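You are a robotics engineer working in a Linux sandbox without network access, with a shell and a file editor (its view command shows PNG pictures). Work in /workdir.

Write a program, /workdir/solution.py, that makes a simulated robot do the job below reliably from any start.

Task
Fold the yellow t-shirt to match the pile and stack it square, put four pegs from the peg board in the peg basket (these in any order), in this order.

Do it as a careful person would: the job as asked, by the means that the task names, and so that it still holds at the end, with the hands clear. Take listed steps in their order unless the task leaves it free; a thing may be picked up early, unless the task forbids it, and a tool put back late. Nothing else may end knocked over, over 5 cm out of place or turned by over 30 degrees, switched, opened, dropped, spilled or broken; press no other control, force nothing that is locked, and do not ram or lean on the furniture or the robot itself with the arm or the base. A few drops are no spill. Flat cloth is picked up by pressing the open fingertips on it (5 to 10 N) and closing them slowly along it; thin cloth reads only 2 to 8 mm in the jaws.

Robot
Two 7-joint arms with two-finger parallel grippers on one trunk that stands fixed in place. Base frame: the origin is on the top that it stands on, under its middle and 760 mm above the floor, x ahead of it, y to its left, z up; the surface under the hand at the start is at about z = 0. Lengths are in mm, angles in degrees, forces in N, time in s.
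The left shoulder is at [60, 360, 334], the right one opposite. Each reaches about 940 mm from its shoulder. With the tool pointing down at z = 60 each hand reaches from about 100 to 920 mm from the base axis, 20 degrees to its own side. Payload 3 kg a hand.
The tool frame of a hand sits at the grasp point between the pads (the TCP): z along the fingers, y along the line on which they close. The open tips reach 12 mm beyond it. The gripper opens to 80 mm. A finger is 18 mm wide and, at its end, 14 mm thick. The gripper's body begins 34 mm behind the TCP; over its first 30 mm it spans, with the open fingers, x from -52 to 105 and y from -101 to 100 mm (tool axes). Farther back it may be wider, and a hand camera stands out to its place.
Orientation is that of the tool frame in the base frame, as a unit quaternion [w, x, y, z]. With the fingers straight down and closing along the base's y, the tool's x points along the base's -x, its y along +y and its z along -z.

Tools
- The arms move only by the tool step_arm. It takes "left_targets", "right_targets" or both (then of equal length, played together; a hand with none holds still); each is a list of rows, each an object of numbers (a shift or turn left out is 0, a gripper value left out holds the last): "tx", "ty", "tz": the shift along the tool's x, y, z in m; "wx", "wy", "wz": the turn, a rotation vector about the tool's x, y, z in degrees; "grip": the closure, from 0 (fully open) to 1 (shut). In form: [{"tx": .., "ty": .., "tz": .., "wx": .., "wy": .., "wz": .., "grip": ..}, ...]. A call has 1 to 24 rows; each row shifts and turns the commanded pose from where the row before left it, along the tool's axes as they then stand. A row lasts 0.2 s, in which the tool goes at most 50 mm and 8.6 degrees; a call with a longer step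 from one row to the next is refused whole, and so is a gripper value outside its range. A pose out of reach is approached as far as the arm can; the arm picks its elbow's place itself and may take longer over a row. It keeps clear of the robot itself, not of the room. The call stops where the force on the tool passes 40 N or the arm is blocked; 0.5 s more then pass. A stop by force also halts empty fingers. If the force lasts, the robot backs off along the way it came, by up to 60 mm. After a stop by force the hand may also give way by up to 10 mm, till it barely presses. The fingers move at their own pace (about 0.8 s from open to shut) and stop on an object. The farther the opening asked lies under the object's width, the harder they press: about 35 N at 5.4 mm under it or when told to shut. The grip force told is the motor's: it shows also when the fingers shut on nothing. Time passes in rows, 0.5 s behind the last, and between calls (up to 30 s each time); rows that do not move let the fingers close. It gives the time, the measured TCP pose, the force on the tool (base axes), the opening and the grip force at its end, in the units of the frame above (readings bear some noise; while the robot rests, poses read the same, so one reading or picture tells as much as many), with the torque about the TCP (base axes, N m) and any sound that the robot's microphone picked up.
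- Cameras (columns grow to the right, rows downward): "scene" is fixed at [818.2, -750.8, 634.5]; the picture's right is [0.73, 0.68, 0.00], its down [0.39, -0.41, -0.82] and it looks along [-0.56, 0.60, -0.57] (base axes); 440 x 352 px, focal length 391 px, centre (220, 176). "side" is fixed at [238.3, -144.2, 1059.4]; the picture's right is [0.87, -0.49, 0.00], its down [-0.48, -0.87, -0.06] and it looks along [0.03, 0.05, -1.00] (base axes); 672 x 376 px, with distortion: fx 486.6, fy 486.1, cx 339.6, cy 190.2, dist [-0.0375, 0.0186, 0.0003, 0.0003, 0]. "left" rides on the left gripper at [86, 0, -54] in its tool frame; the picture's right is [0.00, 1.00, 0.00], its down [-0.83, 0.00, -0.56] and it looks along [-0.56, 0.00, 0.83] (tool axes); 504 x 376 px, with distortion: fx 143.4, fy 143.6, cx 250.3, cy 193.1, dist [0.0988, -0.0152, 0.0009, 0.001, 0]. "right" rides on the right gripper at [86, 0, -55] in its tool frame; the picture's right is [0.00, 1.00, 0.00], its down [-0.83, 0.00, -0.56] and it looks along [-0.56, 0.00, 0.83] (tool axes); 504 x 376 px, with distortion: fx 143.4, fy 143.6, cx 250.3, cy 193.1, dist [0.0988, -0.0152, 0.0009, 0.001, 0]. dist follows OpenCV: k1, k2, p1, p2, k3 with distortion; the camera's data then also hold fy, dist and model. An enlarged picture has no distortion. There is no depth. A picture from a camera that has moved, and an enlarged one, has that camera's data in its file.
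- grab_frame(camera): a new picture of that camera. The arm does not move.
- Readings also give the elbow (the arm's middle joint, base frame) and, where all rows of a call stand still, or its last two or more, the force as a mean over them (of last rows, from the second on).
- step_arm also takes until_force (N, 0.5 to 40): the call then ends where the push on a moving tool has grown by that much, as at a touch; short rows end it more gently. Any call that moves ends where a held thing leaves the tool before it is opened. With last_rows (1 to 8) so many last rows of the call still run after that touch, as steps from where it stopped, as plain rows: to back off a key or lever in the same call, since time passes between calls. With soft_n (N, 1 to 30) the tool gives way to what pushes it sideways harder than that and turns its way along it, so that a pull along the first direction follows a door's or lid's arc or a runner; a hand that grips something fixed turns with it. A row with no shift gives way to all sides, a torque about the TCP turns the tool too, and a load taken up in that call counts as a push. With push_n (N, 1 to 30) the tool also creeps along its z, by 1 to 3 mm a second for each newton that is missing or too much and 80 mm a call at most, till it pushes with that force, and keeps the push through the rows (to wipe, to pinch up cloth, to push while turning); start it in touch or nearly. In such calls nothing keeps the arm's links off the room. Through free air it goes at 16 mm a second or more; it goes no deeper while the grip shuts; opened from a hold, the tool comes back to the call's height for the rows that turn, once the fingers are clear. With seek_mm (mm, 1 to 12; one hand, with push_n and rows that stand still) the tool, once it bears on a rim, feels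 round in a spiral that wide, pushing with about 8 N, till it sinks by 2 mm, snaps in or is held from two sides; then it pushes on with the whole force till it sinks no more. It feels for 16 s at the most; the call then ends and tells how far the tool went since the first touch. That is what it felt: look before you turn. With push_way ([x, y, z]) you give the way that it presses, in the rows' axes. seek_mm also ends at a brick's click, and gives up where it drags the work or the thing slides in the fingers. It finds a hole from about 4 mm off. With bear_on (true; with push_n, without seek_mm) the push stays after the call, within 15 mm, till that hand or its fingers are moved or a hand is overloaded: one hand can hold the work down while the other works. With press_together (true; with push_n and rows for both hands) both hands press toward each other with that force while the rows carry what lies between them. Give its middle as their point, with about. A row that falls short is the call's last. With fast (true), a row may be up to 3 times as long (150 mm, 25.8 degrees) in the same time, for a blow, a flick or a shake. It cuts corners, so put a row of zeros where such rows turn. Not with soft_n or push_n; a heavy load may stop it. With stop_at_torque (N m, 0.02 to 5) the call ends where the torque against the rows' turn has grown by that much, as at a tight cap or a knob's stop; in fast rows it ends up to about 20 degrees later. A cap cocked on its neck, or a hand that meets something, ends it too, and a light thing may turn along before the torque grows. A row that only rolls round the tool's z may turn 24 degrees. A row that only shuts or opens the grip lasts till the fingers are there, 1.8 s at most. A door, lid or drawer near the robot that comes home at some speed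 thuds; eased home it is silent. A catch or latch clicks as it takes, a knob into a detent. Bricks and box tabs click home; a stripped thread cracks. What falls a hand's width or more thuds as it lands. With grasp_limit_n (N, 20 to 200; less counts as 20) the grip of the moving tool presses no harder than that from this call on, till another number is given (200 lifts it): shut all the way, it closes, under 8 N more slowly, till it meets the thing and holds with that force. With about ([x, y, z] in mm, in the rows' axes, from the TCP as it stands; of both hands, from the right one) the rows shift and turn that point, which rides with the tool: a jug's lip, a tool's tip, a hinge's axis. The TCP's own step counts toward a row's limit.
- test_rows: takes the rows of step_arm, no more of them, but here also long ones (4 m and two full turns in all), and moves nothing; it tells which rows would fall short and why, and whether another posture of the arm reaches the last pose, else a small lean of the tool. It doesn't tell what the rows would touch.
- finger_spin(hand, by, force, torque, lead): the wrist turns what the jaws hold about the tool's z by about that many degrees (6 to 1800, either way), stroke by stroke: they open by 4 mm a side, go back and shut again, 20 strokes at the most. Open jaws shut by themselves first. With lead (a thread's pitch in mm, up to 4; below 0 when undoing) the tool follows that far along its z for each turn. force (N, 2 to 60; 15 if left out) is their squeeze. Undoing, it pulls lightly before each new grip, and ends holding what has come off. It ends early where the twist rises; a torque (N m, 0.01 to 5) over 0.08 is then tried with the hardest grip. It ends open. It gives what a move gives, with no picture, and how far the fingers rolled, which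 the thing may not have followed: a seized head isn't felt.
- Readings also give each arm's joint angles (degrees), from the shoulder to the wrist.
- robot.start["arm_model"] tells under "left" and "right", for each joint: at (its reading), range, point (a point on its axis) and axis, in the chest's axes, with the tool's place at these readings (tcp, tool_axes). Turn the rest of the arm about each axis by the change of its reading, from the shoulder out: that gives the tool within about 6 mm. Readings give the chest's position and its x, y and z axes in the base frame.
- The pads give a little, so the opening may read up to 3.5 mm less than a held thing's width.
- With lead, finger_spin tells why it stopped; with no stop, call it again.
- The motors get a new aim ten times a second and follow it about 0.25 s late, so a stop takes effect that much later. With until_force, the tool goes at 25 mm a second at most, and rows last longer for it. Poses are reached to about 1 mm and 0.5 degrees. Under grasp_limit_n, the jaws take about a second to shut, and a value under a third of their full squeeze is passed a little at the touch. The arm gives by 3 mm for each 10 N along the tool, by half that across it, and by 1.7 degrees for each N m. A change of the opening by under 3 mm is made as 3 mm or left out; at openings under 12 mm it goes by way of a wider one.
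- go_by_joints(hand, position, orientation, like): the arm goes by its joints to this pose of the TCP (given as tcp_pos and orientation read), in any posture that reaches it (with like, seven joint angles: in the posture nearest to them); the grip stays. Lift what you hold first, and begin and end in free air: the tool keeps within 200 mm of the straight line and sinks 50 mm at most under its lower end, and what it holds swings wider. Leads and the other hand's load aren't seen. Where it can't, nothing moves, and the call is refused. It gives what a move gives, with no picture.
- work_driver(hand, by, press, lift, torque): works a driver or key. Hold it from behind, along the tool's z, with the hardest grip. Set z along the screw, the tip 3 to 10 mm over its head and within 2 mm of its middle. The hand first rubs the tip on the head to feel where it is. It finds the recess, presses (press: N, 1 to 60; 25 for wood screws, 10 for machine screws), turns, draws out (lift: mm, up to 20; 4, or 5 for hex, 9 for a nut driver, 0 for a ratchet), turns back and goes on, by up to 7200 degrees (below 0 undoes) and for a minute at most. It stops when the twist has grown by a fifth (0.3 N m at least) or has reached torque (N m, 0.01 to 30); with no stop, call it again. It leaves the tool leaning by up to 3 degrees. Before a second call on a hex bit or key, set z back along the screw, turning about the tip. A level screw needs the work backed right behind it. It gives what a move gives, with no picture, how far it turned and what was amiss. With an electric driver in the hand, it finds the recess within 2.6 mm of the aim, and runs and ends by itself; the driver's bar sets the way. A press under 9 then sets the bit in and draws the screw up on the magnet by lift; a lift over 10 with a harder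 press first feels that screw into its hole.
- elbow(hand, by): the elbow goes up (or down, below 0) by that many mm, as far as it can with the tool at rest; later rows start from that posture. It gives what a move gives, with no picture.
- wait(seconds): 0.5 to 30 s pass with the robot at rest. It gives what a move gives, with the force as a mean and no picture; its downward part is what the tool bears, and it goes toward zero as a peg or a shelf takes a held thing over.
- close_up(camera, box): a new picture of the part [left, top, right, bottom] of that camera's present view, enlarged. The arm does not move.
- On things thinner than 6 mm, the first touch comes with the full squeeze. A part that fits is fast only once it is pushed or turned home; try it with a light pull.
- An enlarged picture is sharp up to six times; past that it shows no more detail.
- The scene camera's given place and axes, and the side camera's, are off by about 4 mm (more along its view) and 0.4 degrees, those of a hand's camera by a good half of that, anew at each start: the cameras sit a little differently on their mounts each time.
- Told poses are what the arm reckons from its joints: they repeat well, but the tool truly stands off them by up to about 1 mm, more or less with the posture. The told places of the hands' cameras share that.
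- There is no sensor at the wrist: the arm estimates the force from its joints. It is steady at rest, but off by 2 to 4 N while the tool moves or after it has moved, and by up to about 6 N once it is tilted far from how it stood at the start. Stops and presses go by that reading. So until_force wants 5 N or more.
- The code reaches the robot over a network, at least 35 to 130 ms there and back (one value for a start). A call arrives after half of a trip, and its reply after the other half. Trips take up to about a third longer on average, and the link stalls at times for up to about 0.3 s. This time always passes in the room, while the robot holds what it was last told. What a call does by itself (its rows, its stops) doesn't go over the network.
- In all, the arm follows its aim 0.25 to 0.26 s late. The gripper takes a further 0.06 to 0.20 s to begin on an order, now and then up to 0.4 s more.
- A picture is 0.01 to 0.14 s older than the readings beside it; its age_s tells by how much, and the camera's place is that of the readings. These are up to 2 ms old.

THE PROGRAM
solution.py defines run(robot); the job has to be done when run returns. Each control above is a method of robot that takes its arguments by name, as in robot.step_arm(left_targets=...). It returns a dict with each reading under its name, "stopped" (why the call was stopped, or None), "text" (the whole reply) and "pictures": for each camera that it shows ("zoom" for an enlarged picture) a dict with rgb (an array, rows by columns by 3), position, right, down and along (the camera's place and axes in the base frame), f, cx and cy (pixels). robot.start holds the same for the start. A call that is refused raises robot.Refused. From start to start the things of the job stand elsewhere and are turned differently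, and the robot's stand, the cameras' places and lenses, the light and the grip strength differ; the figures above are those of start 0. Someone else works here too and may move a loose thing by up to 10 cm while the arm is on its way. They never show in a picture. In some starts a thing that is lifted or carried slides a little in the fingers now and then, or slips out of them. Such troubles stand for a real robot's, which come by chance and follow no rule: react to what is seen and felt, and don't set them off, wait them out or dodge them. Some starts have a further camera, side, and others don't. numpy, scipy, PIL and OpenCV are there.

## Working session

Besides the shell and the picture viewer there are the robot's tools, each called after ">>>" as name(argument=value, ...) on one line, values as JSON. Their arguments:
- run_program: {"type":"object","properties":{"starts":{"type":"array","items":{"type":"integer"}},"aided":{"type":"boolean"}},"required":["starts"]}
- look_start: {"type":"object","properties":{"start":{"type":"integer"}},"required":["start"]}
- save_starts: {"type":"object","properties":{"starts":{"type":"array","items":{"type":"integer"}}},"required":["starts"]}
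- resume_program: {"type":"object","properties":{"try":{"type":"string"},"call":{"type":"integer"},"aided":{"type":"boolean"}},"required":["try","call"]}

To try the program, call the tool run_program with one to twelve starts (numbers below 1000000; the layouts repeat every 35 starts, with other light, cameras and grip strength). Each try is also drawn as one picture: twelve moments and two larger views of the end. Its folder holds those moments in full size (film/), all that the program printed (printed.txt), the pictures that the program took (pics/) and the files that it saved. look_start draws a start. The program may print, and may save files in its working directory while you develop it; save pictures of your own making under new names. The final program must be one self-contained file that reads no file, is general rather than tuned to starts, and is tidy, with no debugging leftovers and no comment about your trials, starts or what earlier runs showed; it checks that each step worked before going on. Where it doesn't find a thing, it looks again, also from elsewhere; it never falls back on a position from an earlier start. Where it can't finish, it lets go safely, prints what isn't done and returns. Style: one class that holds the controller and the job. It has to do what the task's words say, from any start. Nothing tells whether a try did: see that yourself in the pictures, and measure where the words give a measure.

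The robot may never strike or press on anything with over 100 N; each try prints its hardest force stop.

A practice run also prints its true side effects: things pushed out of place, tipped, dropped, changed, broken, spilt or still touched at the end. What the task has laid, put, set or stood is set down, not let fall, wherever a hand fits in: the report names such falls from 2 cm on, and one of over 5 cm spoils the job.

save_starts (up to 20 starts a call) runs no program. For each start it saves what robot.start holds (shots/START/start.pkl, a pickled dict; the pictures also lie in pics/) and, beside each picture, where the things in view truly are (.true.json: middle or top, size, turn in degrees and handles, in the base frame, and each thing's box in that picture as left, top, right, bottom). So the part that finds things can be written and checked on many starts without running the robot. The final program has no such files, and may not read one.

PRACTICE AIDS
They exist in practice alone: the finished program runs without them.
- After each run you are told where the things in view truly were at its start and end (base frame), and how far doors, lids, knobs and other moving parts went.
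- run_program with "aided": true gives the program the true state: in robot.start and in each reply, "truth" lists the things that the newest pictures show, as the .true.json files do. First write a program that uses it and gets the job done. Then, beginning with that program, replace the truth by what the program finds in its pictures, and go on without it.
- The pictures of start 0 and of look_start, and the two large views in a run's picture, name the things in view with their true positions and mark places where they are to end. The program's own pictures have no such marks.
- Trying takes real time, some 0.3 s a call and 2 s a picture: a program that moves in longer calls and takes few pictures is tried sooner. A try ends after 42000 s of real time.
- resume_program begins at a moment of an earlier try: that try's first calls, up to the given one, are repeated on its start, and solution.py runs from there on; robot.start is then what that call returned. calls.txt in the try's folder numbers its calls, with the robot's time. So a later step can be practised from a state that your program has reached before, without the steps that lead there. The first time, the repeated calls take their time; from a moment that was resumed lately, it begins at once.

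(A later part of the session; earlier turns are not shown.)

```bash
cd /workdir; cat src/a_geo.py
```

```text
"""Folds the yellow t-shirt and stacks it on its pile, then puts the four pegs in their basket.

The shirt is shaken out and laid face down with its collar away from the robot. Its sides are folded in, it is
lifted by the shoulders, and it is laid on the pile in one to-and-fro stroke that folds it in half, collar on top.
Everything is found in pictures of the hand cameras, redrawn as plans of the table. Units are mm and degrees.
"""
import itertools

import cv2
import numpy as np
from numpy.linalg import norm
from scipy import ndimage as ndi
from scipy.spatial.transform import Rotation

HANDS = ('left', 'right')
SIDE = {'left': 1.0, 'right': -1.0}
OTHER = {'left': 'right', 'right': 'left'}
SHOULDER = {'left': np.array([60.0, 360.0]), 'right': np.array([60.0, -360.0])}
SHOULDER_HEIGHT = 334
WRIST_SPAN = (222, 690)
BODY = np.array([(x, y, -34) for x in (-40, 0, 40) for y in (-100, -50, 0, 50, 100)]
                + [(x, y, -38) for x in (75, 105) for y in (-25, 25)], float)

CELL = 2.0
ORIGIN = np.array([-40.0, -600.0])
GRID = np.dstack(np.meshgrid(ORIGIN[0] + CELL * np.arange(400), ORIGIN[1] + CELL * np.arange(600)))
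X, Y = GRID[..., 0], GRID[..., 1]

SHIRT = np.array([(0, 155), (130, 155), (237, 181), (275, 210), (310, 236), (350, 185)], float)
FOLD = 91
PILE_TOP = 52
PILE_SIZE = np.array([224.0, 184.0])
BASKET_HALF = np.array([75.0, 65.0])
RIM = 50


def unit(v):
    return np.asarray(v, float) / max(norm(v), 1e-9)


def heading(deg):
    return np.array([np.cos(np.radians(deg)), np.sin(np.radians(deg))])


def axes(deg):
    return np.array([heading(deg), heading(deg + 90)])


def angle(v):
    return float(np.degrees(np.arctan2(v[1], v[0])))


def wrap(deg, near=0.0, period=360):
    return near + (deg - near + period / 2) % period - period / 2


def at(xy, z):
    return np.array([xy[0], xy[1], z], float)


def box(middle, half_x, half_y):
    return [at(np.add(middle, (x, y)), 0) for x in (-half_x, half_x) for y in (-half_y, half_y)]


def attitude(yaw, lean):
    """Tool axes for fingers that point down, turned by yaw and leaning toward the level vector lean."""
    turn = Rotation.from_rotvec([lean[1], -lean[0], 0], degrees=True) * Rotation.from_euler('z', yaw, degrees=True)
    return turn.as_matrix() @ np.diag([-1.0, 1.0, -1.0])


def strain(hand, pos, lean):
    """By how much a pose puts the wrist too near to its shoulder or too far from it."""
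    fingers = attitude(0, lean)[:, 2]
    flange = np.asarray(pos, float) - at(SHOULDER[hand], SHOULDER_HEIGHT) - 207 * fingers
    level = at(flange, 0)
    span = norm(flange - 88 * unit(level - fingers * (level @ fingers)))
    return max(WRIST_SPAN[0] - span, span - WRIST_SPAN[1], 0)


def reachable(hand, pos, lean=(0, 0), way=None):
    """The lean nearest to the given one, changed along way, with which the arm reaches pos."""
    way = unit(pos[:2] - SHOULDER[hand]) if way is None else way
    leans = [np.asarray(lean, float) + k * way for k in sorted(range(-40, 41), key=abs)]
    easy = next((tried for tried in leans if strain(hand, pos, tried) == 0), None)
    return min(leans, key=lambda tried: strain(hand, pos, tried)) if easy is None else easy


def project(pic, points):
    d = np.asarray(points, float) - pic['position']
    depth = d @ pic['along']
    depth = np.where(depth > 1.0, depth, np.nan)
    x, y = d @ pic['right'] / depth, d @ pic['down'] / depth
    if pic.get('dist') is not None:
        k1, k2, _, _, k3 = pic['dist']
        r = np.minimum(x * x + y * y, 4.5)
        x, y = np.array([x, y]) * (1 + r * (k1 + r * (k2 + r * k3)))
    return np.stack([pic['cx'] + pic['f'] * x, pic['cy'] + pic.get('fy', pic['f']) * y], -1)


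def flatten(pic, z, grid=GRID):
    """A picture redrawn as a plan of the level z, and which of the plan's cells it shows."""
    uv = project(pic, np.dstack([grid, np.full(grid.shape[:2], float(z))]))
    u, v = np.moveaxis(np.nan_to_num(uv, nan=-9.0).astype(np.float32) - 0.5, 2, 0)
    height, width = pic['rgb'].shape[:2]
    seen = (u >= 0) & (u <= width - 1) & (v >= 0) & (v <= height - 1)
    return cv2.remap(pic['rgb'], u.copy(), v.copy(), cv2.INTER_LINEAR).astype(np.float32), seen


def tones(image, seen):
    """Warm cells (wood, the shirt), blue cells, and a hue that runs from red (0) over wood to yellow (0.75)."""
    bright = image.max(2)
    table = np.median(image[seen & (bright <= np.percentile(bright[seen], 25))], 0) + 8
    r, g, b = np.moveaxis(cv2.GaussianBlur(image, (0, 0), 0.6) / (table / table.mean()) ** 0.7, 2, 0)
    level = table.mean() - 8
    warm = seen & (r - b > 0.36 * r) & (r - b > 0.45 * level + 8)
    blue = seen & (b - r > 0.22 * b) & (b > 1.3 * level + 10)
    hue = ndi.gaussian_filter((g - b) * warm, 1) / np.maximum(ndi.gaussian_filter((r - b) * warm, 1), 1)
    return warm, blue, hue


def disc(mm):
    n = 2 * int(round(mm / CELL)) + 1
    return cv2.getStructuringElement(cv2.MORPH_ELLIPSE, (n, n))


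def grow(mask, *steps):
    for mm in steps:
        mask = (cv2.dilate if mm > 0 else cv2.erode)(mask.astype(np.uint8), disc(abs(mm))) > 0
    return mask


def area(mask):
    return float(mask.sum()) * CELL ** 2


def parts(mask, least):
    """The connected parts of a mask that have at least that area, the largest first."""
    labels, n = ndi.label(mask)
    sizes = np.bincount(labels.ravel(), minlength=n + 1)[1:] * CELL ** 2
    return [ndi.binary_fill_holes(labels == i + 1) for i in np.argsort(-sizes) if sizes[i] >= least]


def sample(plan, points):
    cells = (np.asarray(points, float) - ORIGIN) / CELL
    values = ndi.map_coordinates(plan.astype(np.float32), cells.reshape(-1, 2).T[::-1], order=1)
    return values.reshape(cells.shape[:-1])


def window(mask, origin, direction, lengths, widths):
    """A mask sampled in a turned frame: one row for each length along the direction, one column for each width."""
    return sample(mask, origin + np.dstack(np.meshgrid(lengths, widths, indexing='ij')) @ axes(direction)) > 0.5


def outline(mask):
    rings = cv2.findContours(mask.astype(np.uint8), cv2.RETR_EXTERNAL, cv2.CHAIN_APPROX_NONE)[0]
    return max(rings, key=len)[:, 0] * CELL + ORIGIN


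def inward(mask, tip, depth):
    points = GRID[mask]
    return tip + depth * unit(points[norm(points - tip, axis=1) < 42].mean(0) - tip)


def corners(mask, radius=30):
    """Convex corners of a shape, each with the share of a disc round it that the shape fills."""
    ring, kernel = outline(mask), disc(radius).astype(np.float32)
    filled = sample(cv2.filter2D(mask.astype(np.float32), -1, kernel / kernel.sum()), ring)
    found = []
    for i in np.argsort(filled):
        if filled[i] < 0.43 and filled[i] <= filled[norm(ring - ring[i], axis=1) < radius].min():
            if all(norm(ring[i] - tip) > radius for tip, _ in found):
                found.append((ring[i], filled[i]))
    return found


def rectangle(mask, near, span):
    """Middle, direction and size of the rectangle that a shape's sides follow."""
    points, ring, fits = GRID[mask], outline(mask), []
    for direction in near + np.arange(-span, span + 0.1, 0.5):
        low, high = np.percentile(points @ axes(direction).T, [5, 95], axis=0)
        middle, half = (low + high) / 2, (high - low) / 1.8
        miss = np.minimum(abs((abs(ring @ axes(direction).T - middle) - half).max(1)), 10).mean()
        fits.append((miss, middle @ axes(direction), direction, 2 * half))
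    return min(fits, key=lambda fit: fit[0])[1:]


def find_cloth(warm, hue, bare, within):
    """The shirt, or None: what is warm on the bare table, and what has the same hue where it lies over wood."""
    sure = grow(warm & bare, -6) & (hue > 0.6)
    if area(sure) < 1500:
        return None
    yellow = warm & within & ((hue > np.median(hue[sure]) - 0.08) | (hue < 0.3))
    cores = [core for core in parts(grow(yellow, 4, -8, 4), 3000) if area(core & sure) > 1000]
    if not cores:
        return None
    wood = np.any([*parts(grow(warm & ~yellow, -20, 26), 9000), ~bare], 0)
    return max(parts(grow(cores[0] | warm & ~wood, -2, 2), 0), key=lambda part: area(part & cores[0]))


def straight_ends(mask):
    """Pairs of corners that could end the hem: how unlike it they are, the corners, the way into the shirt."""
    for (p, sharp_p), (q, sharp_q) in itertools.combinations(corners(mask), 2):
        half, middle, way = norm(p - q) / 2, (p + q) / 2, angle(p - q) + 90
        if not 108 < half < 168:
            continue
        way += 180 * ((GRID[mask].mean(0) - middle) @ heading(way) < 0)
        inside = window(mask, middle, way, np.arange(14, 130, 8), np.linspace(14 - half, half - 14, 20)).mean()
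        before = window(mask, middle, way, np.arange(-60, -22, 6), np.linspace(-half, half, 20)).mean()
        beside = max(window(mask, middle, way, np.arange(0, 130, 8), side * np.arange(175, 215, 5)).mean()
                     for side in (-1, 1))
        unlike = 1 - inside + before + beside + max(sharp_p + sharp_q - 0.6, 0) + abs(2 * half - 295) / 500
        yield unlike, p, q, way


def pattern(mask, hem, way):
    """A spread shirt's hem middle, axis and size, and how badly its far end fits a collar between shoulders."""
    lengths, widths = np.arange(-40, 480, CELL), np.arange(-260, 261, CELL)
    trunk = np.arange(30, 201, CELL)
    for _ in range(2):
        rows = window(mask, hem, way, trunk, widths)
        low, high = widths[rows.argmax(1)], widths[::-1][rows[:, ::-1].argmax(1)]
        slope, shift = np.polyfit(trunk, (low + high) / 2, 1)
        hem, way = hem + shift * heading(way + 90), way + np.degrees(np.arctan(slope))
    shape = window(mask, hem, way, lengths, widths)
    near, far = lengths[shape.argmax(0)], lengths[::-1][shape[::-1].argmax(0)] * shape.any(0)
    fits = []
    for shift, tilt in itertools.product(range(-50, 51, 2), np.arange(-0.15, 0.16, 0.05)):
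        span = abs(widths - shift) < 100
        u = widths[span] - shift
        rest = far[span] - tilt * u - np.interp(abs(u), [0, 25, 46, 60, 100], [0, 1, 9, -3, -17])
        fits.append((np.minimum(abs(rest - np.median(rest)), 15).mean() + 3 * abs(tilt), np.median(rest), shift))
    misfit, length, shift = min(fits)
    hem, neck = hem + np.median(near[abs(widths) < 110]) * heading(way), hem + (length, shift) @ axes(way)
    return dict(hem=hem, way=angle(neck - hem), length=norm(neck - hem), width=np.median(high - low), skew=shift,
                misfit=misfit)


def patch(middle, radius, step):
    ticks = np.arange(-radius, radius + step / 2, step)
    return np.dstack(np.meshgrid(middle[0] + ticks, middle[1] + ticks))


def find_basket(pic, near, radius, directions, edge):
    """Middle and long direction of the basket's rim, or None."""
    grid, eye = patch(near, radius + 100, CELL), pic['position']
    image, seen = flatten(pic, RIM, grid)
    on_table = eye[0] + (grid[..., 0] - eye[0]) * eye[2] / (eye[2] - RIM) < edge - 7
    warm, _, hue = tones(image, seen)
    woven = np.where(seen & on_table, warm * 2.0 - 1, 0).astype(np.float32)
    fits = []
    for direction in directions:
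        out = norm(np.maximum(abs(patch((0, 0), 110, CELL) @ axes(direction).T) - (BASKET_HALF - 20), 0), axis=2) - 20
        zones = (0.5, out < 0), (1, abs(out + 4) < 4), (-1, abs(out - 4) < 4)
        kernel = sum(weight * zone / zone.sum() for weight, zone in zones).astype(np.float32)
        score = cv2.filter2D(woven, -1, kernel, borderType=cv2.BORDER_CONSTANT)
        score[norm(grid - near, axis=2) > radius] = 0
        cell = np.unravel_index(score.argmax(), score.shape)
        fits.append((score[cell], grid[cell], direction))
    score, middle, direction = max(fits, key=lambda fit: fit[0])
    return (middle, direction) if score > 1.2 else None


def find_pegs(pic, grid, free, directions):
    """Pale, slotted bars of a peg's size on the free cells of a plan: (score, middle, direction), the clearest first."""
    step = grid[0, 1, 0] - grid[0, 0, 0]
    image, seen = flatten(pic, 24, grid)
    if not (seen & free).any():
        return []
    wood = tones(image, seen)[0] & free
    if wood.sum() * step ** 2 < 600:
        return []
    red, green, blue = np.moveaxis(np.log(image + 4), 2, 0)
    tint = np.clip((green - blue) / np.median((green - blue)[wood]) * 5 - 1.2, 0, 1) * free
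    ground = np.median(blue[wood] if wood.sum() * step ** 2 > 7000 else blue[seen & free])
    pale = cv2.morphologyEx(np.clip(blue - ground, 0, 0.55) * tint, cv2.MORPH_CLOSE, disc(4 * CELL / step))
    lit = np.clip(red - np.median(red[wood]) + 0.6, 0, 0.7) * tint

    def mean(plan, length, width):
        inside = np.minimum(frame - (length[0], width[0]), (length[1], width[1]) - frame)
        kernel = np.clip(inside / step + 0.5, 0, 1).prod(2).astype(np.float32)
        return cv2.filter2D(plan.astype(np.float32), -1, kernel / kernel.sum(), borderType=cv2.BORDER_CONSTANT)

    def slot(end):
        lengths = [np.sort(end * np.array(part)) for part in ((-4, 14), (14, 32), (-22, -8))]
        *dark, body = (mean(lit, length, (-1.5, 1.5)) for length in lengths)
        prongs = [mean(lit, length, side) - middle for length, middle in zip(lengths, dark) for side in ((-7, -3), (3, 7))]
        return np.clip(np.min([body - dark[0], *prongs], 0), 0, None)

    scores = []
    for direction in directions:
        frame = patch((0, 0), 60, step) @ axes(direction).T
        steps = [mean(pale, third, (-7, 7)) - np.maximum(mean(pale, third, (-18, -11)), mean(pale, third, (11, 18)))
                 for third in ((-42, -14), (-14, 14), (14, 42))]
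        steps += [mean(pale, end, (-7, 7)) - mean(pale, past, (-7, 7))
                  for end, past in (((30, 42), (47, 56)), ((-42, -30), (-56, -47)))]
        scores.append(0.6 * np.mean(steps, 0) + 0.4 * np.min(steps, 0) + np.maximum(slot(1), slot(-1)))
    best, turn, found = np.max(scores, 0), np.argmax(scores, 0), []
    while best.max() > 0.2:
        cell = np.unravel_index(best.argmax(), best.shape)
        found.append((best[cell], grid[cell], directions[turn[cell]]))
        best[(abs((grid - grid[cell]) @ axes(found[-1][2]).T) < (60, 20)).all(2)] = 0
    return found
```

```bash
cd /workdir; cat src/b_move.py
```

```text
class Job:
    """The controller of the two arms, and the job that they do. A step that fails raises RuntimeError."""

    def __init__(self, robot):
        self.robot = robot
        self.pose, self.yaw, self.lean = {}, {}, {}
        self.shut = dict.fromkeys(HANDS, False)
        self.read(robot.start)
        self.edge = self.things = self.room = self.lane = self.red = self.leaf = self.basket = None
        self.mid = self.toe = 0.0
        self.ends, self.newer, self.hem_lays, self.turned = None, 0, 0, False
        self.shunned, self.missed = [], []

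    # Moving the arms

    def read(self, reply):
        self.reading = reply
        for hand in HANDS:
            frame = Rotation.from_quat(np.roll(reply[hand + '_orientation'], -1)).as_matrix()
            self.pose[hand] = np.array(reply[hand + '_tcp_pos'], float), frame
            self.lean[hand] = unit(frame[:2, 2]) * np.degrees(np.arccos(np.clip(-frame[2, 2], -1, 1)))
            closing = frame[:, 1] @ attitude(0, self.lean[hand])
            self.yaw[hand] = wrap(angle([closing[1], closing[0]]), -SIDE[hand] * 90)

    def tcp(self, hand):
        return self.pose[hand][0]

    def opening(self, hand):
        return self.reading[hand + '_gripper_width']

    def holds(self, hand):
        return self.shut[hand] and self.opening(hand) > 0.5

    def play(self, tracks, **options):
        """Runs rows of (position, tool axes, opening) for each hand. Tells whether a wanted touch ended them."""
        for first in range(0, max(map(len, tracks.values())), 24):
            call, goals = dict(options), {}
            for hand, track in tracks.items():
                pos, frame = self.pose[hand]
                rows = call[hand + '_targets'] = []
                for next_pos, next_frame, gap in track[first:first + 24]:
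                    shift = (next_pos - pos) @ frame / 1000
                    turn = Rotation.from_matrix(frame.T @ next_frame).as_rotvec(degrees=True)
                    if norm(shift) > 0.049 or norm(turn) > 8.4:
                        call['fast'] = True
                    rows.append(dict(zip(('tx', 'ty', 'tz', 'wx', 'wy', 'wz'), np.r_[shift, turn].round(7).tolist())))
                    if gap is not None:
                        rows[-1]['grip'], self.shut[hand] = 1 - gap / 80, gap < 2
                    pos, frame = next_pos, next_frame
                goals[hand] = pos
            try:
                self.read(self.robot.step_arm(**call))
            except self.robot.Refused as refusal:
                raise RuntimeError(refusal) from None
            self.note('step', {k: v for k, v in call.items() if 'targets' not in k}, len(rows), goals)
            stopped = self.reading['stopped']
            if stopped and 'as was asked' in stopped:
                return True
            if stopped:
                raise RuntimeError(stopped)
            if 'push_n' not in options and any(norm(self.tcp(hand) - goals[hand]) > 15 for hand in tracks):
                raise RuntimeError('an arm fell short of its goal')
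        return False

    def go(self, *legs, **options):
        """Runs straight legs, each {hand: dict(pos, yaw, lean, gap), 'speed': mm/s, 'rows': the fewest rows}."""
        tracks = {hand: [] for hand in HANDS if any(hand in leg for leg in legs)}
        now = {hand: np.r_[self.tcp(hand), self.yaw[hand], self.lean[hand]] for hand in tracks}
        for leg in legs:
            goals, rows = dict(now), leg.get('rows', 1)
            for hand in tracks:
                goal = leg.get(hand, {})
                if 'pos' in goal:
                    lean = reachable(hand, goal['pos'], goal.get('lean', (0, 0)))
                    goals[hand] = np.r_[goal['pos'], goal.get('yaw', now[hand][3]), lean]
                step = goals[hand] - now[hand]
                rows = max(rows, int(np.ceil(max(norm(step[:3]) / (0.2 * leg.get('speed', 450)), norm(step[3:]) / 17))))
            for hand, track in tracks.items():
                for row in np.linspace(now[hand], goals[hand], rows + 1)[1:]:
                    lean = reachable(hand, row[:3], row[4:]) if (goals[hand] != now[hand]).any() else row[4:]
                    track.append((row[:3], attitude(row[3], lean), leg.get(hand, {}).get('gap')))
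            now = goals
        return self.play(tracks, **options)

    def shifted(self, hands, by, speed):
        return dict({hand: dict(pos=self.tcp(hand) + by, lean=self.lean[hand]) for hand in hands}, speed=speed)

    def set_jaws(self, hands, gap):
        self.go({hand: dict(gap=gap) for hand in hands})

    def repose(self, hand, pos, yaw, lean=(0, 0), gap=None):
        """Goes to a pose by the joints, ending with the elbow upright."""
        bearing = angle(pos[:2] - SHOULDER[hand])
        like = np.array([-SIDE[hand] * bearing, 15, 0, 125, 0, 50, SIDE[hand] * (yaw - bearing)])
        turn = np.roll(Rotation.from_matrix(attitude(yaw, reachable(hand, pos, lean))).as_quat(), 1)
        try:
            self.read(self.robot.go_by_joints(hand=hand, position=np.asarray(pos, float).tolist(),
                                              orientation=turn.tolist(), like=like.tolist()))
            self.note('step', 'joints', hand, {hand: pos})
        except self.robot.Refused:
            self.note('refused', hand, pos)
            return
        if gap is not None and abs(self.opening(hand) - gap) > 3:
            self.set_jaws([hand], gap)

    def travel(self, *legs, twist=75):
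        """Moves empty hands through free air, and mends the posture of an arm that has twisted on the way."""
        goals = {hand: legs[-1][hand] for hand in HANDS if hand in legs[-1]}
        try:
            self.go(*legs)
        except RuntimeError:
            if self.reading['stopped']:
                raise
        for _ in range(2):
            for hand, goal in goals.items():
                joints = self.reading[hand + '_joint angles']
                if norm(self.tcp(hand) - goal['pos']) > 15 or abs(joints[2]) > twist or abs(joints[4]) > 75:
                    self.repose(hand, **goal)
            if all(norm(self.tcp(hand) - goal['pos']) <= 15 for hand, goal in goals.items()):
                return
        raise RuntimeError('a hand cannot get to its place')

    @staticmethod
    def above(hand, spot, z=140):
        """A place over a spot, moved away from the hand's shoulder where the arm would be cramped."""
        least = SHOULDER[hand][0] + np.sqrt(max(335 ** 2 - (spot[1] - SHOULDER[hand][1]) ** 2, 0))
        return np.array([np.clip(least, spot[0], spot[0] + 80), spot[1], z])

    @staticmethod
    def parked(hand):
        return dict(pos=np.array([400, SIDE[hand] * 400, 340]), yaw=-SIDE[hand] * 80, gap=40)

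    def clear(self, **goals):
        """Lifts the hands off the work and takes them to their goals; a hand without a goal is parked."""
        goals = {hand: goals.get(hand, self.parked(hand)) for hand in HANDS}
        if all(norm(self.tcp(hand) - goal['pos']) < 10 for hand, goal in goals.items()):
            return
        low, legs = [hand for hand in HANDS if self.tcp(hand)[2] < 135], []
        if low:
            legs = [self.shifted(low, (0, 0, 35), 200), {h: dict(pos=self.above(h, self.tcp(h), 180)) for h in low}]
        if self.tcp('left')[1] - self.tcp('right')[1] < 140 or self.tcp('right')[1] > 0:
            apart = {h: np.clip(self.tcp(h) * (1, SIDE[h], 1), (290, 170, 280), (500, 900, 900)) for h in HANDS}
            legs.append({hand: dict(pos=pos * (1, SIDE[hand], 1)) for hand, pos in apart.items()})
        self.travel(*legs, goals)

    # Looking

    def photo(self, hand, points):
        """An enlarged picture of the part of a hand camera's view that holds the points, without the fingers."""
        pos, frame = self.pose[hand]
        camera = dict(self.robot.start['pictures'][hand], position=pos + frame @ (86, 0, -54.5), right=frame[:, 1],
                      down=frame @ (-0.827, 0, -0.562), along=frame @ (-0.562, 0, 0.827))
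        pixels = project(camera, points)
        low = np.clip(np.nanmin(pixels, 0), 2, (440, 160))
        high = np.clip(np.nanmax(pixels, 0), low + 40, (502, 230))
        reply = self.robot.close_up(camera=hand, box=np.r_[low, high].astype(int).tolist())
        self.saw(reply)
        return reply['pictures']['zoom']

    def overhead(self, middle, z, half_x, half_y):
        """A picture taken straight above a place by the left hand, with the right hand out of the way."""
        self.clear(left=dict(pos=at(np.subtract(middle, (20, 10)), z), yaw=-90, lean=(0, 15), gap=40))
        return self.photo('left', box(middle, half_x, half_y))

    def map_things(self, things):
        """Notes what stands on the table besides the shirt, the room round it, and the free lane in the middle."""
        self.things = np.any([*parts(things & (X > 150) & (X < self.edge - 12), 400), np.zeros_like(things)], 0)
        self.room = CELL * (ndi.distance_transform_edt(~self.things) - ndi.distance_transform_edt(self.things))
        sides = Y[self.things & (X > 350)]
        self.lane = sides[sides < self.mid].max(initial=-300), sides[sides > self.mid].min(initial=300)
        self.mid = np.clip(np.mean(self.lane), -100, 100)

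    def survey(self):
        """Finds the table's far edge and the things round the crumpled shirt."""
        for middle in (360, 0), (420, -60), (400, 80):
            image, seen = flatten(self.overhead(middle, 560, 300, 480), 5)
            warm, blue, hue = tones(image, seen)
            warm = grow(warm, 2, -2)
            heaps = [part for part in parts(grow(warm, -8, 8), 8000) if np.median(hue[part]) > 0.55]
            if heaps:
                rest = (warm | blue) & ~grow(min(heaps, key=lambda heap: norm(GRID[heap].mean(0) - middle)), 22)
                rim = rest & (abs(Y) < 100) & (X > 480) & (hue < 0.56)
                if area(rim) > 800:
                    self.edge = np.median(X[rim])
                    self.map_things(rest)
                    self.note('edge', self.edge, 'lane', *self.lane)
                    self.keep('survey', image=image, mask=self.things)
                    return
        raise RuntimeError('the shirt and the edge of the table are not found')

    def look(self, z=6):
        """The shirt's outline on the table. Also notes its print, and where the other things stand now."""
        for middle, width in ((360, self.mid), 320), ((360, self.mid), 520), ((400, 220), 420), ((400, -160), 420):
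            pic = self.overhead(middle, 560, 300, width)
            image, seen = flatten(pic, z)
            warm, blue, hue = tones(image, seen)
            cloth = find_cloth(warm, hue, ~grow(self.things, 4) & (X < self.edge - 7), X < self.edge + 30)
            if cloth is not None and (width > 400 or seen[grow(cloth, 6)].all()):
                self.map_things(np.where(seen & ~grow(cloth, 12), grow(warm | blue, -2, 2), self.things))
                self.red = grow(cloth, -4) & warm & (hue < 0.3)
                self.leaf = grow(cloth, -6) & grow(self.red, 30) & (image[..., 1] > image[..., 0])
                self.show(pic, image, cloth)
                return cloth
        raise RuntimeError('the shirt is not found')

    def find_pile(self):
        """Middle and direction of the folded shirts."""
        near = np.array([390.0, 320.0])
        for shift in (0, 0), (0, 0), (60, -90), (40, 90):
            pic = self.overhead(near + shift, 480, 230, 230)
            image, seen = flatten(pic, PILE_TOP - 4)
            piles = parts(grow(tones(image, seen)[1] & (X < self.edge), 2, -6, 4), 15000)
            if piles:
                pile = min(piles, key=lambda part: norm(GRID[part].mean(0) - near))
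                near, way, size = rectangle(pile, 0, 44)
                self.note('pile', near, way, size, self.thing('folded blue'))
                self.keep('pile', pic, image, pile)
                if seen[grow(pile, 6)].all() and abs(size - PILE_SIZE + 18).max() < 25:
                    return near - 3 * heading(way), way
        raise RuntimeError('the pile is not found')
```

```bash
cd /workdir; cat src/c_cloth.py
```

```text
    # Handling cloth

    def crowding(self, pos, yaw, lean):
        """How deep the gripper's body would dip into a thing as high as the basket, beside the shirt."""
        body = pos + BODY @ attitude(yaw, lean).T
        return np.max((RIM + 6 - body[:, 2]) * (sample(self.room, body[:, :2]) < 15), initial=0)

    def pinch(self, spots, gap, z=22, twist=75):
        """Pinches up the cloth at {hand: (spot, yaw)}."""
        leans = {}
        for hand, (spot, yaw) in spots.items():
            tilts = [reachable(hand, at(spot, z), tilt * heading(yaw), heading(yaw)) for tilt in (0, -8, 8, -14, 14)]
            leans[hand] = min(tilts, key=lambda lean: self.crowding(at(spot, 16), yaw, lean) + 0.2 * norm(lean))
        tight = any(sample(self.room, spot) < 50 or self.crowding(at(spot, 16), yaw, leans[hand]) > 0
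                    for hand, (spot, yaw) in spots.items())

        def down_to(height, speed):
            return dict({h: dict(pos=at(spots[h][0], height), lean=leans[h]) for h in spots}, speed=speed)

        self.travel({hand: dict(pos=self.above(hand, spot), yaw=yaw, lean=leans[hand], gap=gap)
                     for hand, (spot, yaw) in spots.items()}, twist=twist)
        if tight:
            self.go(down_to(72, 250))
            if self.go(down_to(z, 25), until_force=5) and max(self.tcp(hand)[2] for hand in spots) > z + 22:
                raise RuntimeError('something is in the way of a hand')
        else:
            self.go(down_to(z + 26, 250), down_to(z, 80))
        empty = list(spots)
        for wider in 0, 8, 14:
            if wider:
                self.note('MISSED', empty)
                self.set_jaws(empty, gap + wider)
            self.play({hand: [(*self.pose[hand], g) for g in 4 * [gap + wider] + [0]] for hand in empty}, push_n=7)
            empty = [hand for hand in spots if not self.holds(hand)]
            if not empty:
                weak = [hand for hand in spots if self.reading[hand + '_grip_force'] < 7.5]
                if weak:
                    self.note('WEAK', weak)
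                    self.go(*({hand: dict(gap=g) for hand in weak} for g in (1.6, 0)))
                return
        raise RuntimeError('the cloth is not caught')

    def check_hold(self, hands=HANDS):
        if not all(map(self.holds, hands)):
            raise RuntimeError('the cloth has slipped')

    def line(self, middle, direction, length, z, lean=(0, 0), **more):
        """A leg that puts the hands at the ends of a level line, the left hand at the end that it points to."""
        return dict({hand: dict(pos=at(middle + SIDE[hand] * length / 2 * heading(direction), z), lean=lean,
                                yaw=direction - 90 - SIDE[hand] * (90 - self.toe)) for hand in HANDS}, **more)

    def span(self):
        """Middle, direction and length of the line between the hands."""
        left, right = self.tcp('left')[:2], self.tcp('right')[:2]
        return (left + right) / 2, wrap(angle(left - right), 90), norm(left - right)

    def hoist(self, left, right, gap, goal, turn_to):
        """Pinches the shirt at two spots and lifts it until it hangs free, with the hands' middle over goal."""
        direction = wrap(angle(left - right), 90)
        self.toe = 52 if norm(left - right) > 250 and max(left[0], right[0]) < 235 else 0
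        self.shunned += [left, right]
        self.pinch(dict(left=(left, direction - 180 + self.toe), right=(right, direction - self.toe)), gap)
        middle, direction, length = self.span()
        middle[0] = np.clip(240, middle[0], middle[0] + 60)
        self.go(*(self.line(middle + (goal - middle) * t * t, direction + (turn_to - direction) * t, length,
                            120 + 365 * t, speed=400 if t else 300) for t in np.linspace(0, 1, 4)))
        self.check_hold()
        self.shunned = []

    def stretch(self, most):
        """Draws the hands apart until the cloth between them is taut; gives a length that just keeps it so."""
        middle, direction, length = self.span()
        if length > most - 8:
            return min(length, most + 8)
        taut = self.go(self.line(middle, direction, most, self.tcp('left')[2], speed=25), until_force=5)
        self.check_hold()
        return self.span()[2] - (30 if taut else 0)

    def put_down(self, gap):
        self.ends = [self.tcp(hand)[:2] for hand in HANDS]
        self.set_jaws(HANDS, gap)

    def trail(self, hand):
        """Lays what one hand holds along the middle of the lane."""
        up = dict(pos=self.above(hand, self.tcp(hand), max(self.tcp(hand)[2], 470)))
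        self.go({hand: up, 'speed': 300}, {OTHER[hand]: self.parked(OTHER[hand])},
                {hand: dict(pos=at((260, self.mid), 440), yaw=-SIDE[hand] * 90), 'speed': 300},
                {hand: dict(pos=at((self.edge - 90, self.mid), 60)), 'speed': 250})
        self.set_jaws([hand], 36)

    def recover(self):
        """After a failed step, puts down whatever cloth the hands still hold."""
        self.ends, self.hem_lays, self.turned = None, 0, False
        held = [hand for hand in HANDS if self.holds(hand) and self.tcp(hand)[2] > 110]
        try:
            if len(held) == 1:
                self.trail(*held)
            elif held:
                middle, length = np.array([380, self.mid]), min(self.span()[2], 300)
                self.go(self.line(middle - (80, 0), 90, length, max(self.tcp('left')[2], 300), speed=300),
                        self.line(middle + (80, 0), 90, length, 70, speed=250))
        finally:
            self.set_jaws(HANDS, 36)

    # Opening the shirt out

    def usable(self, spots):
        """Which spots the hands can get at and have not just failed at."""
        spots = np.asarray(spots)
        fine = (sample(self.room, spots) > 16) & (spots[..., 0] > 140) & (spots[..., 0] < self.edge - 8)
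        return np.all([fine, *(norm(spots - spot, axis=-1) > 35 for spot in self.shunned)], 0)

    def extremities(self, cloth):
        """Two spots to spread the shirt by: what hung lowest and what was taken last, else the two farthest out."""
        tips = [(inward(cloth, tip, 16), 150 * bluntness) for tip, bluntness in corners(cloth)]
        tips = [tip for tip in tips if self.usable(tip[0])]
        if self.ends and len(tips) > 1:
            across = heading(angle(self.ends[0] - self.ends[1]) + 90)
            lowest = max(tips, key=lambda tip: abs((tip[0] - self.ends[0]) @ across) - tip[1])[0]
            for end in self.ends[self.newer], self.ends[1 - self.newer]:
                taken = min(tips, key=lambda tip: norm(tip[0] - end) + tip[1])[0]
                if 160 < norm(taken - lowest) < 480:
                    return lowest, taken
        ring = np.array([inward(cloth, point, 17) for point in outline(cloth)[::3]])
        ring = ring[self.usable(ring)]
        if len(ring):
            reach = norm(ring - GRID[cloth].mean(0), axis=1)
            first = ring[reach.argmax()]
            partners = abs(norm(ring - first, axis=1) - 300) < 138
            if partners.any():
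                return first, ring[(reach * partners).argmax()]
        return None

    def spread(self, first, second):
        """Holds the shirt up taut by two spots and lays it down away from the robot."""
        lengthwise = abs(first[1] - second[1]) < 0.3 * norm(first - second)
        swap = (first[0] > second[0]) == (first[1] + second[1] > 0) if lengthwise else first[1] < second[1]
        self.hoist(*((second, first) if swap else (first, second)), 36, (240, self.mid / 2), 90)
        length = min(self.stretch(480), 462)
        near, high = np.interp(length, (300, 490), (150, 200)), np.interp(length, (300, 490), (430, 340))
        far, low = self.edge - 45, np.interp(length, (300, 360), (35, 70))
        self.go(self.line((near, self.mid / 2), 90, length, high + 40, speed=250),
                self.line((near + 15, self.mid / 2), 90, length, high, speed=250),
                self.line((far - 50, self.mid), 90, length, low + 60, speed=280),
                self.line((far, self.mid), 90, min(length, max(np.ptp(self.lane) - 50, 300)), low, speed=200))
        self.put_down(36)
        self.newer, self.hem_lays, self.turned = int(swap), 0, False

    def toss(self, cloth):
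        """Takes the shirt by one spot and trails it along the lane, so that it falls in a new way."""
        depth = np.minimum(CELL * ndi.distance_transform_edt(cloth), 25) + np.minimum(self.room, 120) / 4
        spot = GRID[cloth][(depth[cloth] + 50 * self.usable(GRID[cloth])).argmax()]
        hand = 'left' if spot[1] > -120 else 'right'
        self.shunned.append(spot)
        self.clear()
        self.pinch({hand: (spot, -SIDE[hand] * 90)}, 40, z=26)
        self.trail(hand)
        self.ends, self.hem_lays, self.turned, self.shunned = None, 0, False, []

    def turn(self, left, right):
        """Lays the hem down along the lane, so that the hands can take it the other way round."""
        direction = 0 if self.mid < 0 else 180
        middle, onward = np.array([390, self.mid]), heading(direction + 90)
        self.hoist(left, right, 30, middle - 60 * onward, direction)
        length = self.span()[2]
        self.go(*(self.line(middle + way * onward, direction, length, z, speed=speed)
                  for way, z, speed in ((-110, 330, 300), (40, 105, 250), (100, 28, 200))))
        self.put_down(30)
        self.turned = True

    def lay_by_hem(self, left, right):
        """Draws the shirt in over the table's edge by its hem, to lie where its sleeves have most room."""
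        def fit(place):
            shape = (near, place[0]) + np.r_[SHIRT, SHIRT * (1, -1)] @ axes(place[1])
            return np.minimum(sample(self.room, shape), 50).sum() - 0.1 * abs(place[0]) - abs(place[1])

        near = max(self.edge - 412, 175)
        y, way = max(itertools.product(range(-45, 46, 5), range(-10, 11, 2)), key=fit)
        self.note('lay at', near, y, way)

        def line(ahead, z, speed):
            return self.line((near, y) + ahead * heading(way), way + 90, length, z, speed=speed)

        self.hoist(left, right, 30, (near, y) + 360 * heading(way), way + 90)
        length = self.stretch(292)
        hang = 420 + VARY('drag', 50)
        self.go(line(hang + 15, 470, 250), line(hang, 390, 200), line(55, 80, 250), line(0, 26, 150))
        self.put_down(30)
        self.hem_lays, self.turned = self.hem_lays + 1, False

    def flat(self, cloth, shape):
        """Whether the outline is that of a smooth shirt; a little more is allowed after each laying."""
        slack = np.clip(self.hem_lays - 1, 0, 2)
        return (285 - 6 * slack < shape['width'] < 335 and 395 - 6 * slack < shape['length'] < 445
                and shape['misfit'] < 4.8 + slack and abs(shape['skew']) < 22 + 7 * slack
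                and area(cloth) > 118000 - 3000 * slack)

    def find_hem(self, cloth):
        """The corners that most likely end the hem, the way into the shirt, and the shirt's pattern if it is flat."""
        found = []
        for unlike, p, q, way in straight_ends(cloth):
            middle = (p + q) / 2
            if unlike > 0.42:
                continue
            shape = pattern(cloth, middle, way) if ((GRID[cloth] - middle) @ heading(way)).max() > 335 else None
            parallel = self.ends and abs(wrap(angle(p - q) - angle(self.ends[0] - self.ends[1]), 0, 180)) < 25
            from_hands = abs((middle - np.mean(self.ends, 0)) @ heading(way)) if parallel else np.nan
            self.note('pair', p, q, 'unlike %.2f' % unlike, from_hands, shape)
            if self.turned:
                if from_hands < 60:
                    found.append((unlike, p, q, way, None))
            elif shape and self.flat(cloth, shape):
                found.append((unlike - 1, p, q, way, shape))
            elif self.hem_lays < 4:
                if shape and shape['length'] > 345 and shape['width'] < 335 and shape['misfit'] < 7:
                    found.append((unlike + shape['misfit'] / 25 - 0.35, p, q, way, None))
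                elif from_hands > 130 and not (shape and shape['width'] > 345):
                    found.append((unlike, p, q, way, None))
        if self.turned and not found:
            ring = outline(cloth)
            p, q = (ring[norm(ring - end, axis=1).argmin()] for end in self.ends)
            found.append((0, p, q, angle(p - q) + 90, None))
        return min(found, key=lambda hem: hem[0])[1:] if found else None

    def face_up(self, cloth, way):
        """Whether the front is up at the hem: the print shows, and not upside down on a part folded back."""
        if np.ptp(GRID[cloth] @ heading(way)) > 370:
            return area(self.red) > 800
        back = area(self.leaf) > 12 and (GRID[self.leaf].mean(0) - GRID[self.red].mean(0)) @ heading(way) < 0
        return area(self.red) > 1400 and not back

    def shake(self, cloth, hem):
        """Takes one step toward a flat shirt, by its hem where that is known and can be got at."""
        if hem:
            left, right = (inward(cloth, corner, 14) for corner in hem[:2])
            if self.turned:
                swap = norm(left - self.ends[0]) < norm(right - self.ends[0])
            else:
                swap = (heading(angle(left - right) - 90) @ heading(hem[2]) < 0) != self.face_up(cloth, hem[2])
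            left, right = (right, left) if swap else (left, right)
            if self.usable([left, right]).all():
                self.keep('hem', marks=[left, right], ends=self.ends)
                if self.turned or abs(wrap(angle(left - right) - 90)) < 108:
                    return self.lay_by_hem(left, right)
                return self.turn(right, left)
        spots = self.extremities(cloth)
        self.keep('spread', marks=spots or (), ends=self.ends)
        return self.spread(*spots) if spots and len(self.shunned) < 6 else self.toss(cloth)

    def open_out(self):
        """Works the shirt until it lies flat, face down, collar away from the robot; gives outline and pattern."""
        for _ in range(VARY('looks', 18)):
            cloth = self.look()
            hem = self.find_hem(cloth)
            self.note('look', 'red', area(self.red), 'leaf', area(self.leaf), 'hem', hem)
            if hem and hem[3] and area(self.red) < 500 and abs(wrap(hem[2])) < 22 and self.hem_lays:
                return cloth, hem[3]
            try:
                self.shake(cloth, hem)
            except RuntimeError:
                self.blame()
                self.recover()
        raise RuntimeError('the shirt does not come open')

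    # Folding and stacking

    def flip(self, spots, hem, out):
        """Turns the cloth at {hand: (spot, yaw)} over the fold line on that side."""
        self.pinch(spots, 30)
        starts = {hand: self.tcp(hand)[:2] for hand in spots}
        runs = {hand: max(2 * ((start - hem) @ out - FOLD) - 14, 24) for hand, start in starts.items()}
        self.go(*(dict({hand: dict(pos=at(starts[hand] - out * run * (1 - np.cos(t)) / 2,
                                          18 + 12 * t / np.pi + 0.42 * run * np.sin(t)), lean=out * 20 * min(t / 2, 1))
                        for hand, run in runs.items()}, speed=160) for t in np.radians([30, 60, 90, 125, 155, 180])))
        self.set_jaws(spots, 14)
        self.go(self.shifted(spots, at(-35 * out, 4), 100))

    def fold_side(self, hand, cloth, hem, way):
        """Folds in the side toward that hand, which takes the sleeve while the other takes the hem's corner."""
        along, out = heading(way), SIDE[hand] * heading(way + 90)
        for attempt in range(4):
            ring = outline(cloth)
            u, v = (ring - hem) @ out, (ring - hem) @ along
            beyond = u > FOLD + 22
            if not beyond.any():
                return cloth
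            beyond &= sample(self.room, ring) > 12 + 14 * attempt
            spots, low, high = {}, beyond & (v < 200), beyond & (v >= 200)
            if high.any():
                spots[hand] = inward(cloth, ring[high][(u + 0.3 * v)[high].argmax()], 16), way - SIDE[hand] * 90
            if low.any():
                corner = ring[low][(u - 0.5 * v)[low].argmax()] + 16 * along - 7 * out
                if all(norm(corner - spot) > 230 for spot, _ in spots.values()):
                    spots[OTHER[hand]] = corner, way + SIDE[hand] * 180
            if not spots:
                break
            self.keep('flip', marks=[spot for spot, _ in spots.values()])
            try:
                if len(spots) == 1:
                    self.clear()
                self.flip(spots, hem, out)
            except RuntimeError:
                self.blame()
                self.set_jaws(HANDS, 30)
            cloth = self.look(12)
        if ((outline(cloth) - hem) @ out).max() > FOLD + 26:
            raise RuntimeError('a side does not stay folded in')
        return cloth

    def lift_strip(self, cloth, way):
        """Takes the folded strip by its shoulders and lifts it until it hangs free."""
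        middle, way, (length, width) = rectangle(cloth, way, 12)
        self.note('strip', middle, way, length, width)
        if length < 375 or abs(width - 188) > 24:
            raise RuntimeError('the folded strip has the wrong size')
        along, ring, spots = heading(way), outline(cloth), {}
        for hand in HANDS:
            out = SIDE[hand] * heading(way + 90)
            u, v = (ring - middle) @ out, (ring - middle) @ along
            side = max(u[abs(v - length / 2 + 60) < 12].max() - VARY('u', 18), 66)
            spots[hand] = middle + side * out + (v[abs(u - side) < 4].max() - VARY('v', 16)) * along, way - SIDE[hand] * 90
        self.keep('strip', marks=[spot for spot, _ in spots.values()])
        self.toe = 0
        self.pinch(spots, VARY('gap', 40), z=26, twist=35)
        middle, direction, length = self.span()
        self.go(self.line(middle - 40 * along, direction, length, 170, speed=200),
                self.line(middle - 200 * along, direction, length, PILE_TOP + 435, speed=250))
        self.check_hold()
        self.zoom('hang', [*self.span()[0], 280])

    def lay_on_pile(self, pile, way):
        """Sets the hem on the pile, lays half of the strip out away from the robot and the other half back over it."""
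        along, (middle, direction, length) = heading(way), self.span()
        near, end = pile - PILE_SIZE[0] / 2 * along, VARY('end', 25)
        finish = {hand: at(near + (end - 15) * along + SIDE[hand] * length / 2 * heading(way + 90), 110) for hand in HANDS}
        lean = max(norm(reachable(hand, pos, way=-along)) for hand, pos in finish.items())
        low = VARY('low', 38) + 1.35 * max(lean - 10, 0)
        self.note('lean', lean, 'low', low)

        def line(ahead, height, share=0.0, **more):
            return self.line(near + ahead * along, way + 90, length, PILE_TOP + height, -share * lean * along, **more)

        land = VARY('land', 90)
        self.go(self.line((middle + near + 130 * along) / 2, (direction + way + 90) / 2, length, PILE_TOP + 440, speed=220),
                line(land - 10, 430, speed=160), line(land - 10, 430, rows=2))
        self.check_hold()
        self.spy('over', pile)
        self.go(line(land, 392, speed=120), line(210 + land / 2, 155 + land / 2, speed=200),
                line(160 + land / 2, 155, speed=200), line(end + 60, 65 + low * 0.8, 0.5, speed=200),
                line(end + 15, low + 18, 1, speed=120), line(end, low, 1, speed=100))
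        self.spy('down', pile)
        self.set_jaws(HANDS, VARY('loose', 16))
        self.go(line(end - VARY('draw', 22), low, 1, speed=100))
        self.go(self.shifted(HANDS, (0, 0, 45), 200), line(130, 230, speed=300))

    def stack_faults(self, pile, way):
        """By how many mm the stacked shirt misses being neat: 0 where it is."""
        pic = self.overhead(pile, 480, 230, 230)
        image, seen = flatten(pic, PILE_TOP + 16)
        warm, _, hue = tones(image, seen)
        on_pile = (abs((GRID - pile) @ axes(way).T) < PILE_SIZE / 2 - 15).all(2)
        cloth = find_cloth(warm, hue, on_pile, X < self.edge)
        self.keep('stack', pic, image, cloth)
        if cloth is None:
            return np.inf
        middle, direction, size = rectangle(cloth, way, 15)
        shape = middle + np.array(box((0, 0), *size / 2))[:, :2] @ axes(direction)
        edges = abs(abs((shape - pile) @ axes(way).T) - PILE_SIZE / 2).max()
        sticking_out = (abs((outline(cloth) - middle) @ axes(direction).T) - size / 2).max()
        self.note('stack', (middle - pile) @ axes(way).T, direction - way, size, 'edges', edges, 'out', sticking_out, 'red', area(cloth & warm & (hue < 0.3)))
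        self.portrait(pile, way)
        if area(cloth & warm & (hue < 0.3)) < 800:
            return np.inf
        return max(edges - 22, abs(size - PILE_SIZE).max() - 22, sticking_out - 14, 0)

    def take_back(self, pile, way):
        """Takes the stacked shirt off the pile by its top layer and lays it in the lane again."""
        spot = pile + 50 * heading(way)
        self.clear(left=dict(pos=at(spot, 200), yaw=way - 90, gap=30))
        self.go(dict(left=dict(pos=at(spot, PILE_TOP + 62)), speed=150))
        self.play(dict(left=[(*self.pose['left'], gap) for gap in 10 * [30] + [0]]), push_n=5)
        self.check_hold(['left'])
        self.trail('left')

    def fold_shirt(self):
        """Folds and stacks the shirt, and begins anew if it comes out untidy. Tells whether it is neat."""
        self.survey()
        for left_over in range(VARY('attempts', 4))[::-1]:
            try:
                cloth, shape = self.open_out()
                pile = self.find_pile()
                for hand in HANDS:
                    cloth = self.fold_side(hand, cloth, shape['hem'], shape['way'])
                self.lift_strip(cloth, shape['way'])
                self.lay_on_pile(*pile)
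                faults = self.stack_faults(*pile)
                if not faults or not left_over or VARY('once', False):
                    return not faults
                self.take_back(*pile)
            except RuntimeError:
                self.blame()
            self.recover()
        return False
```

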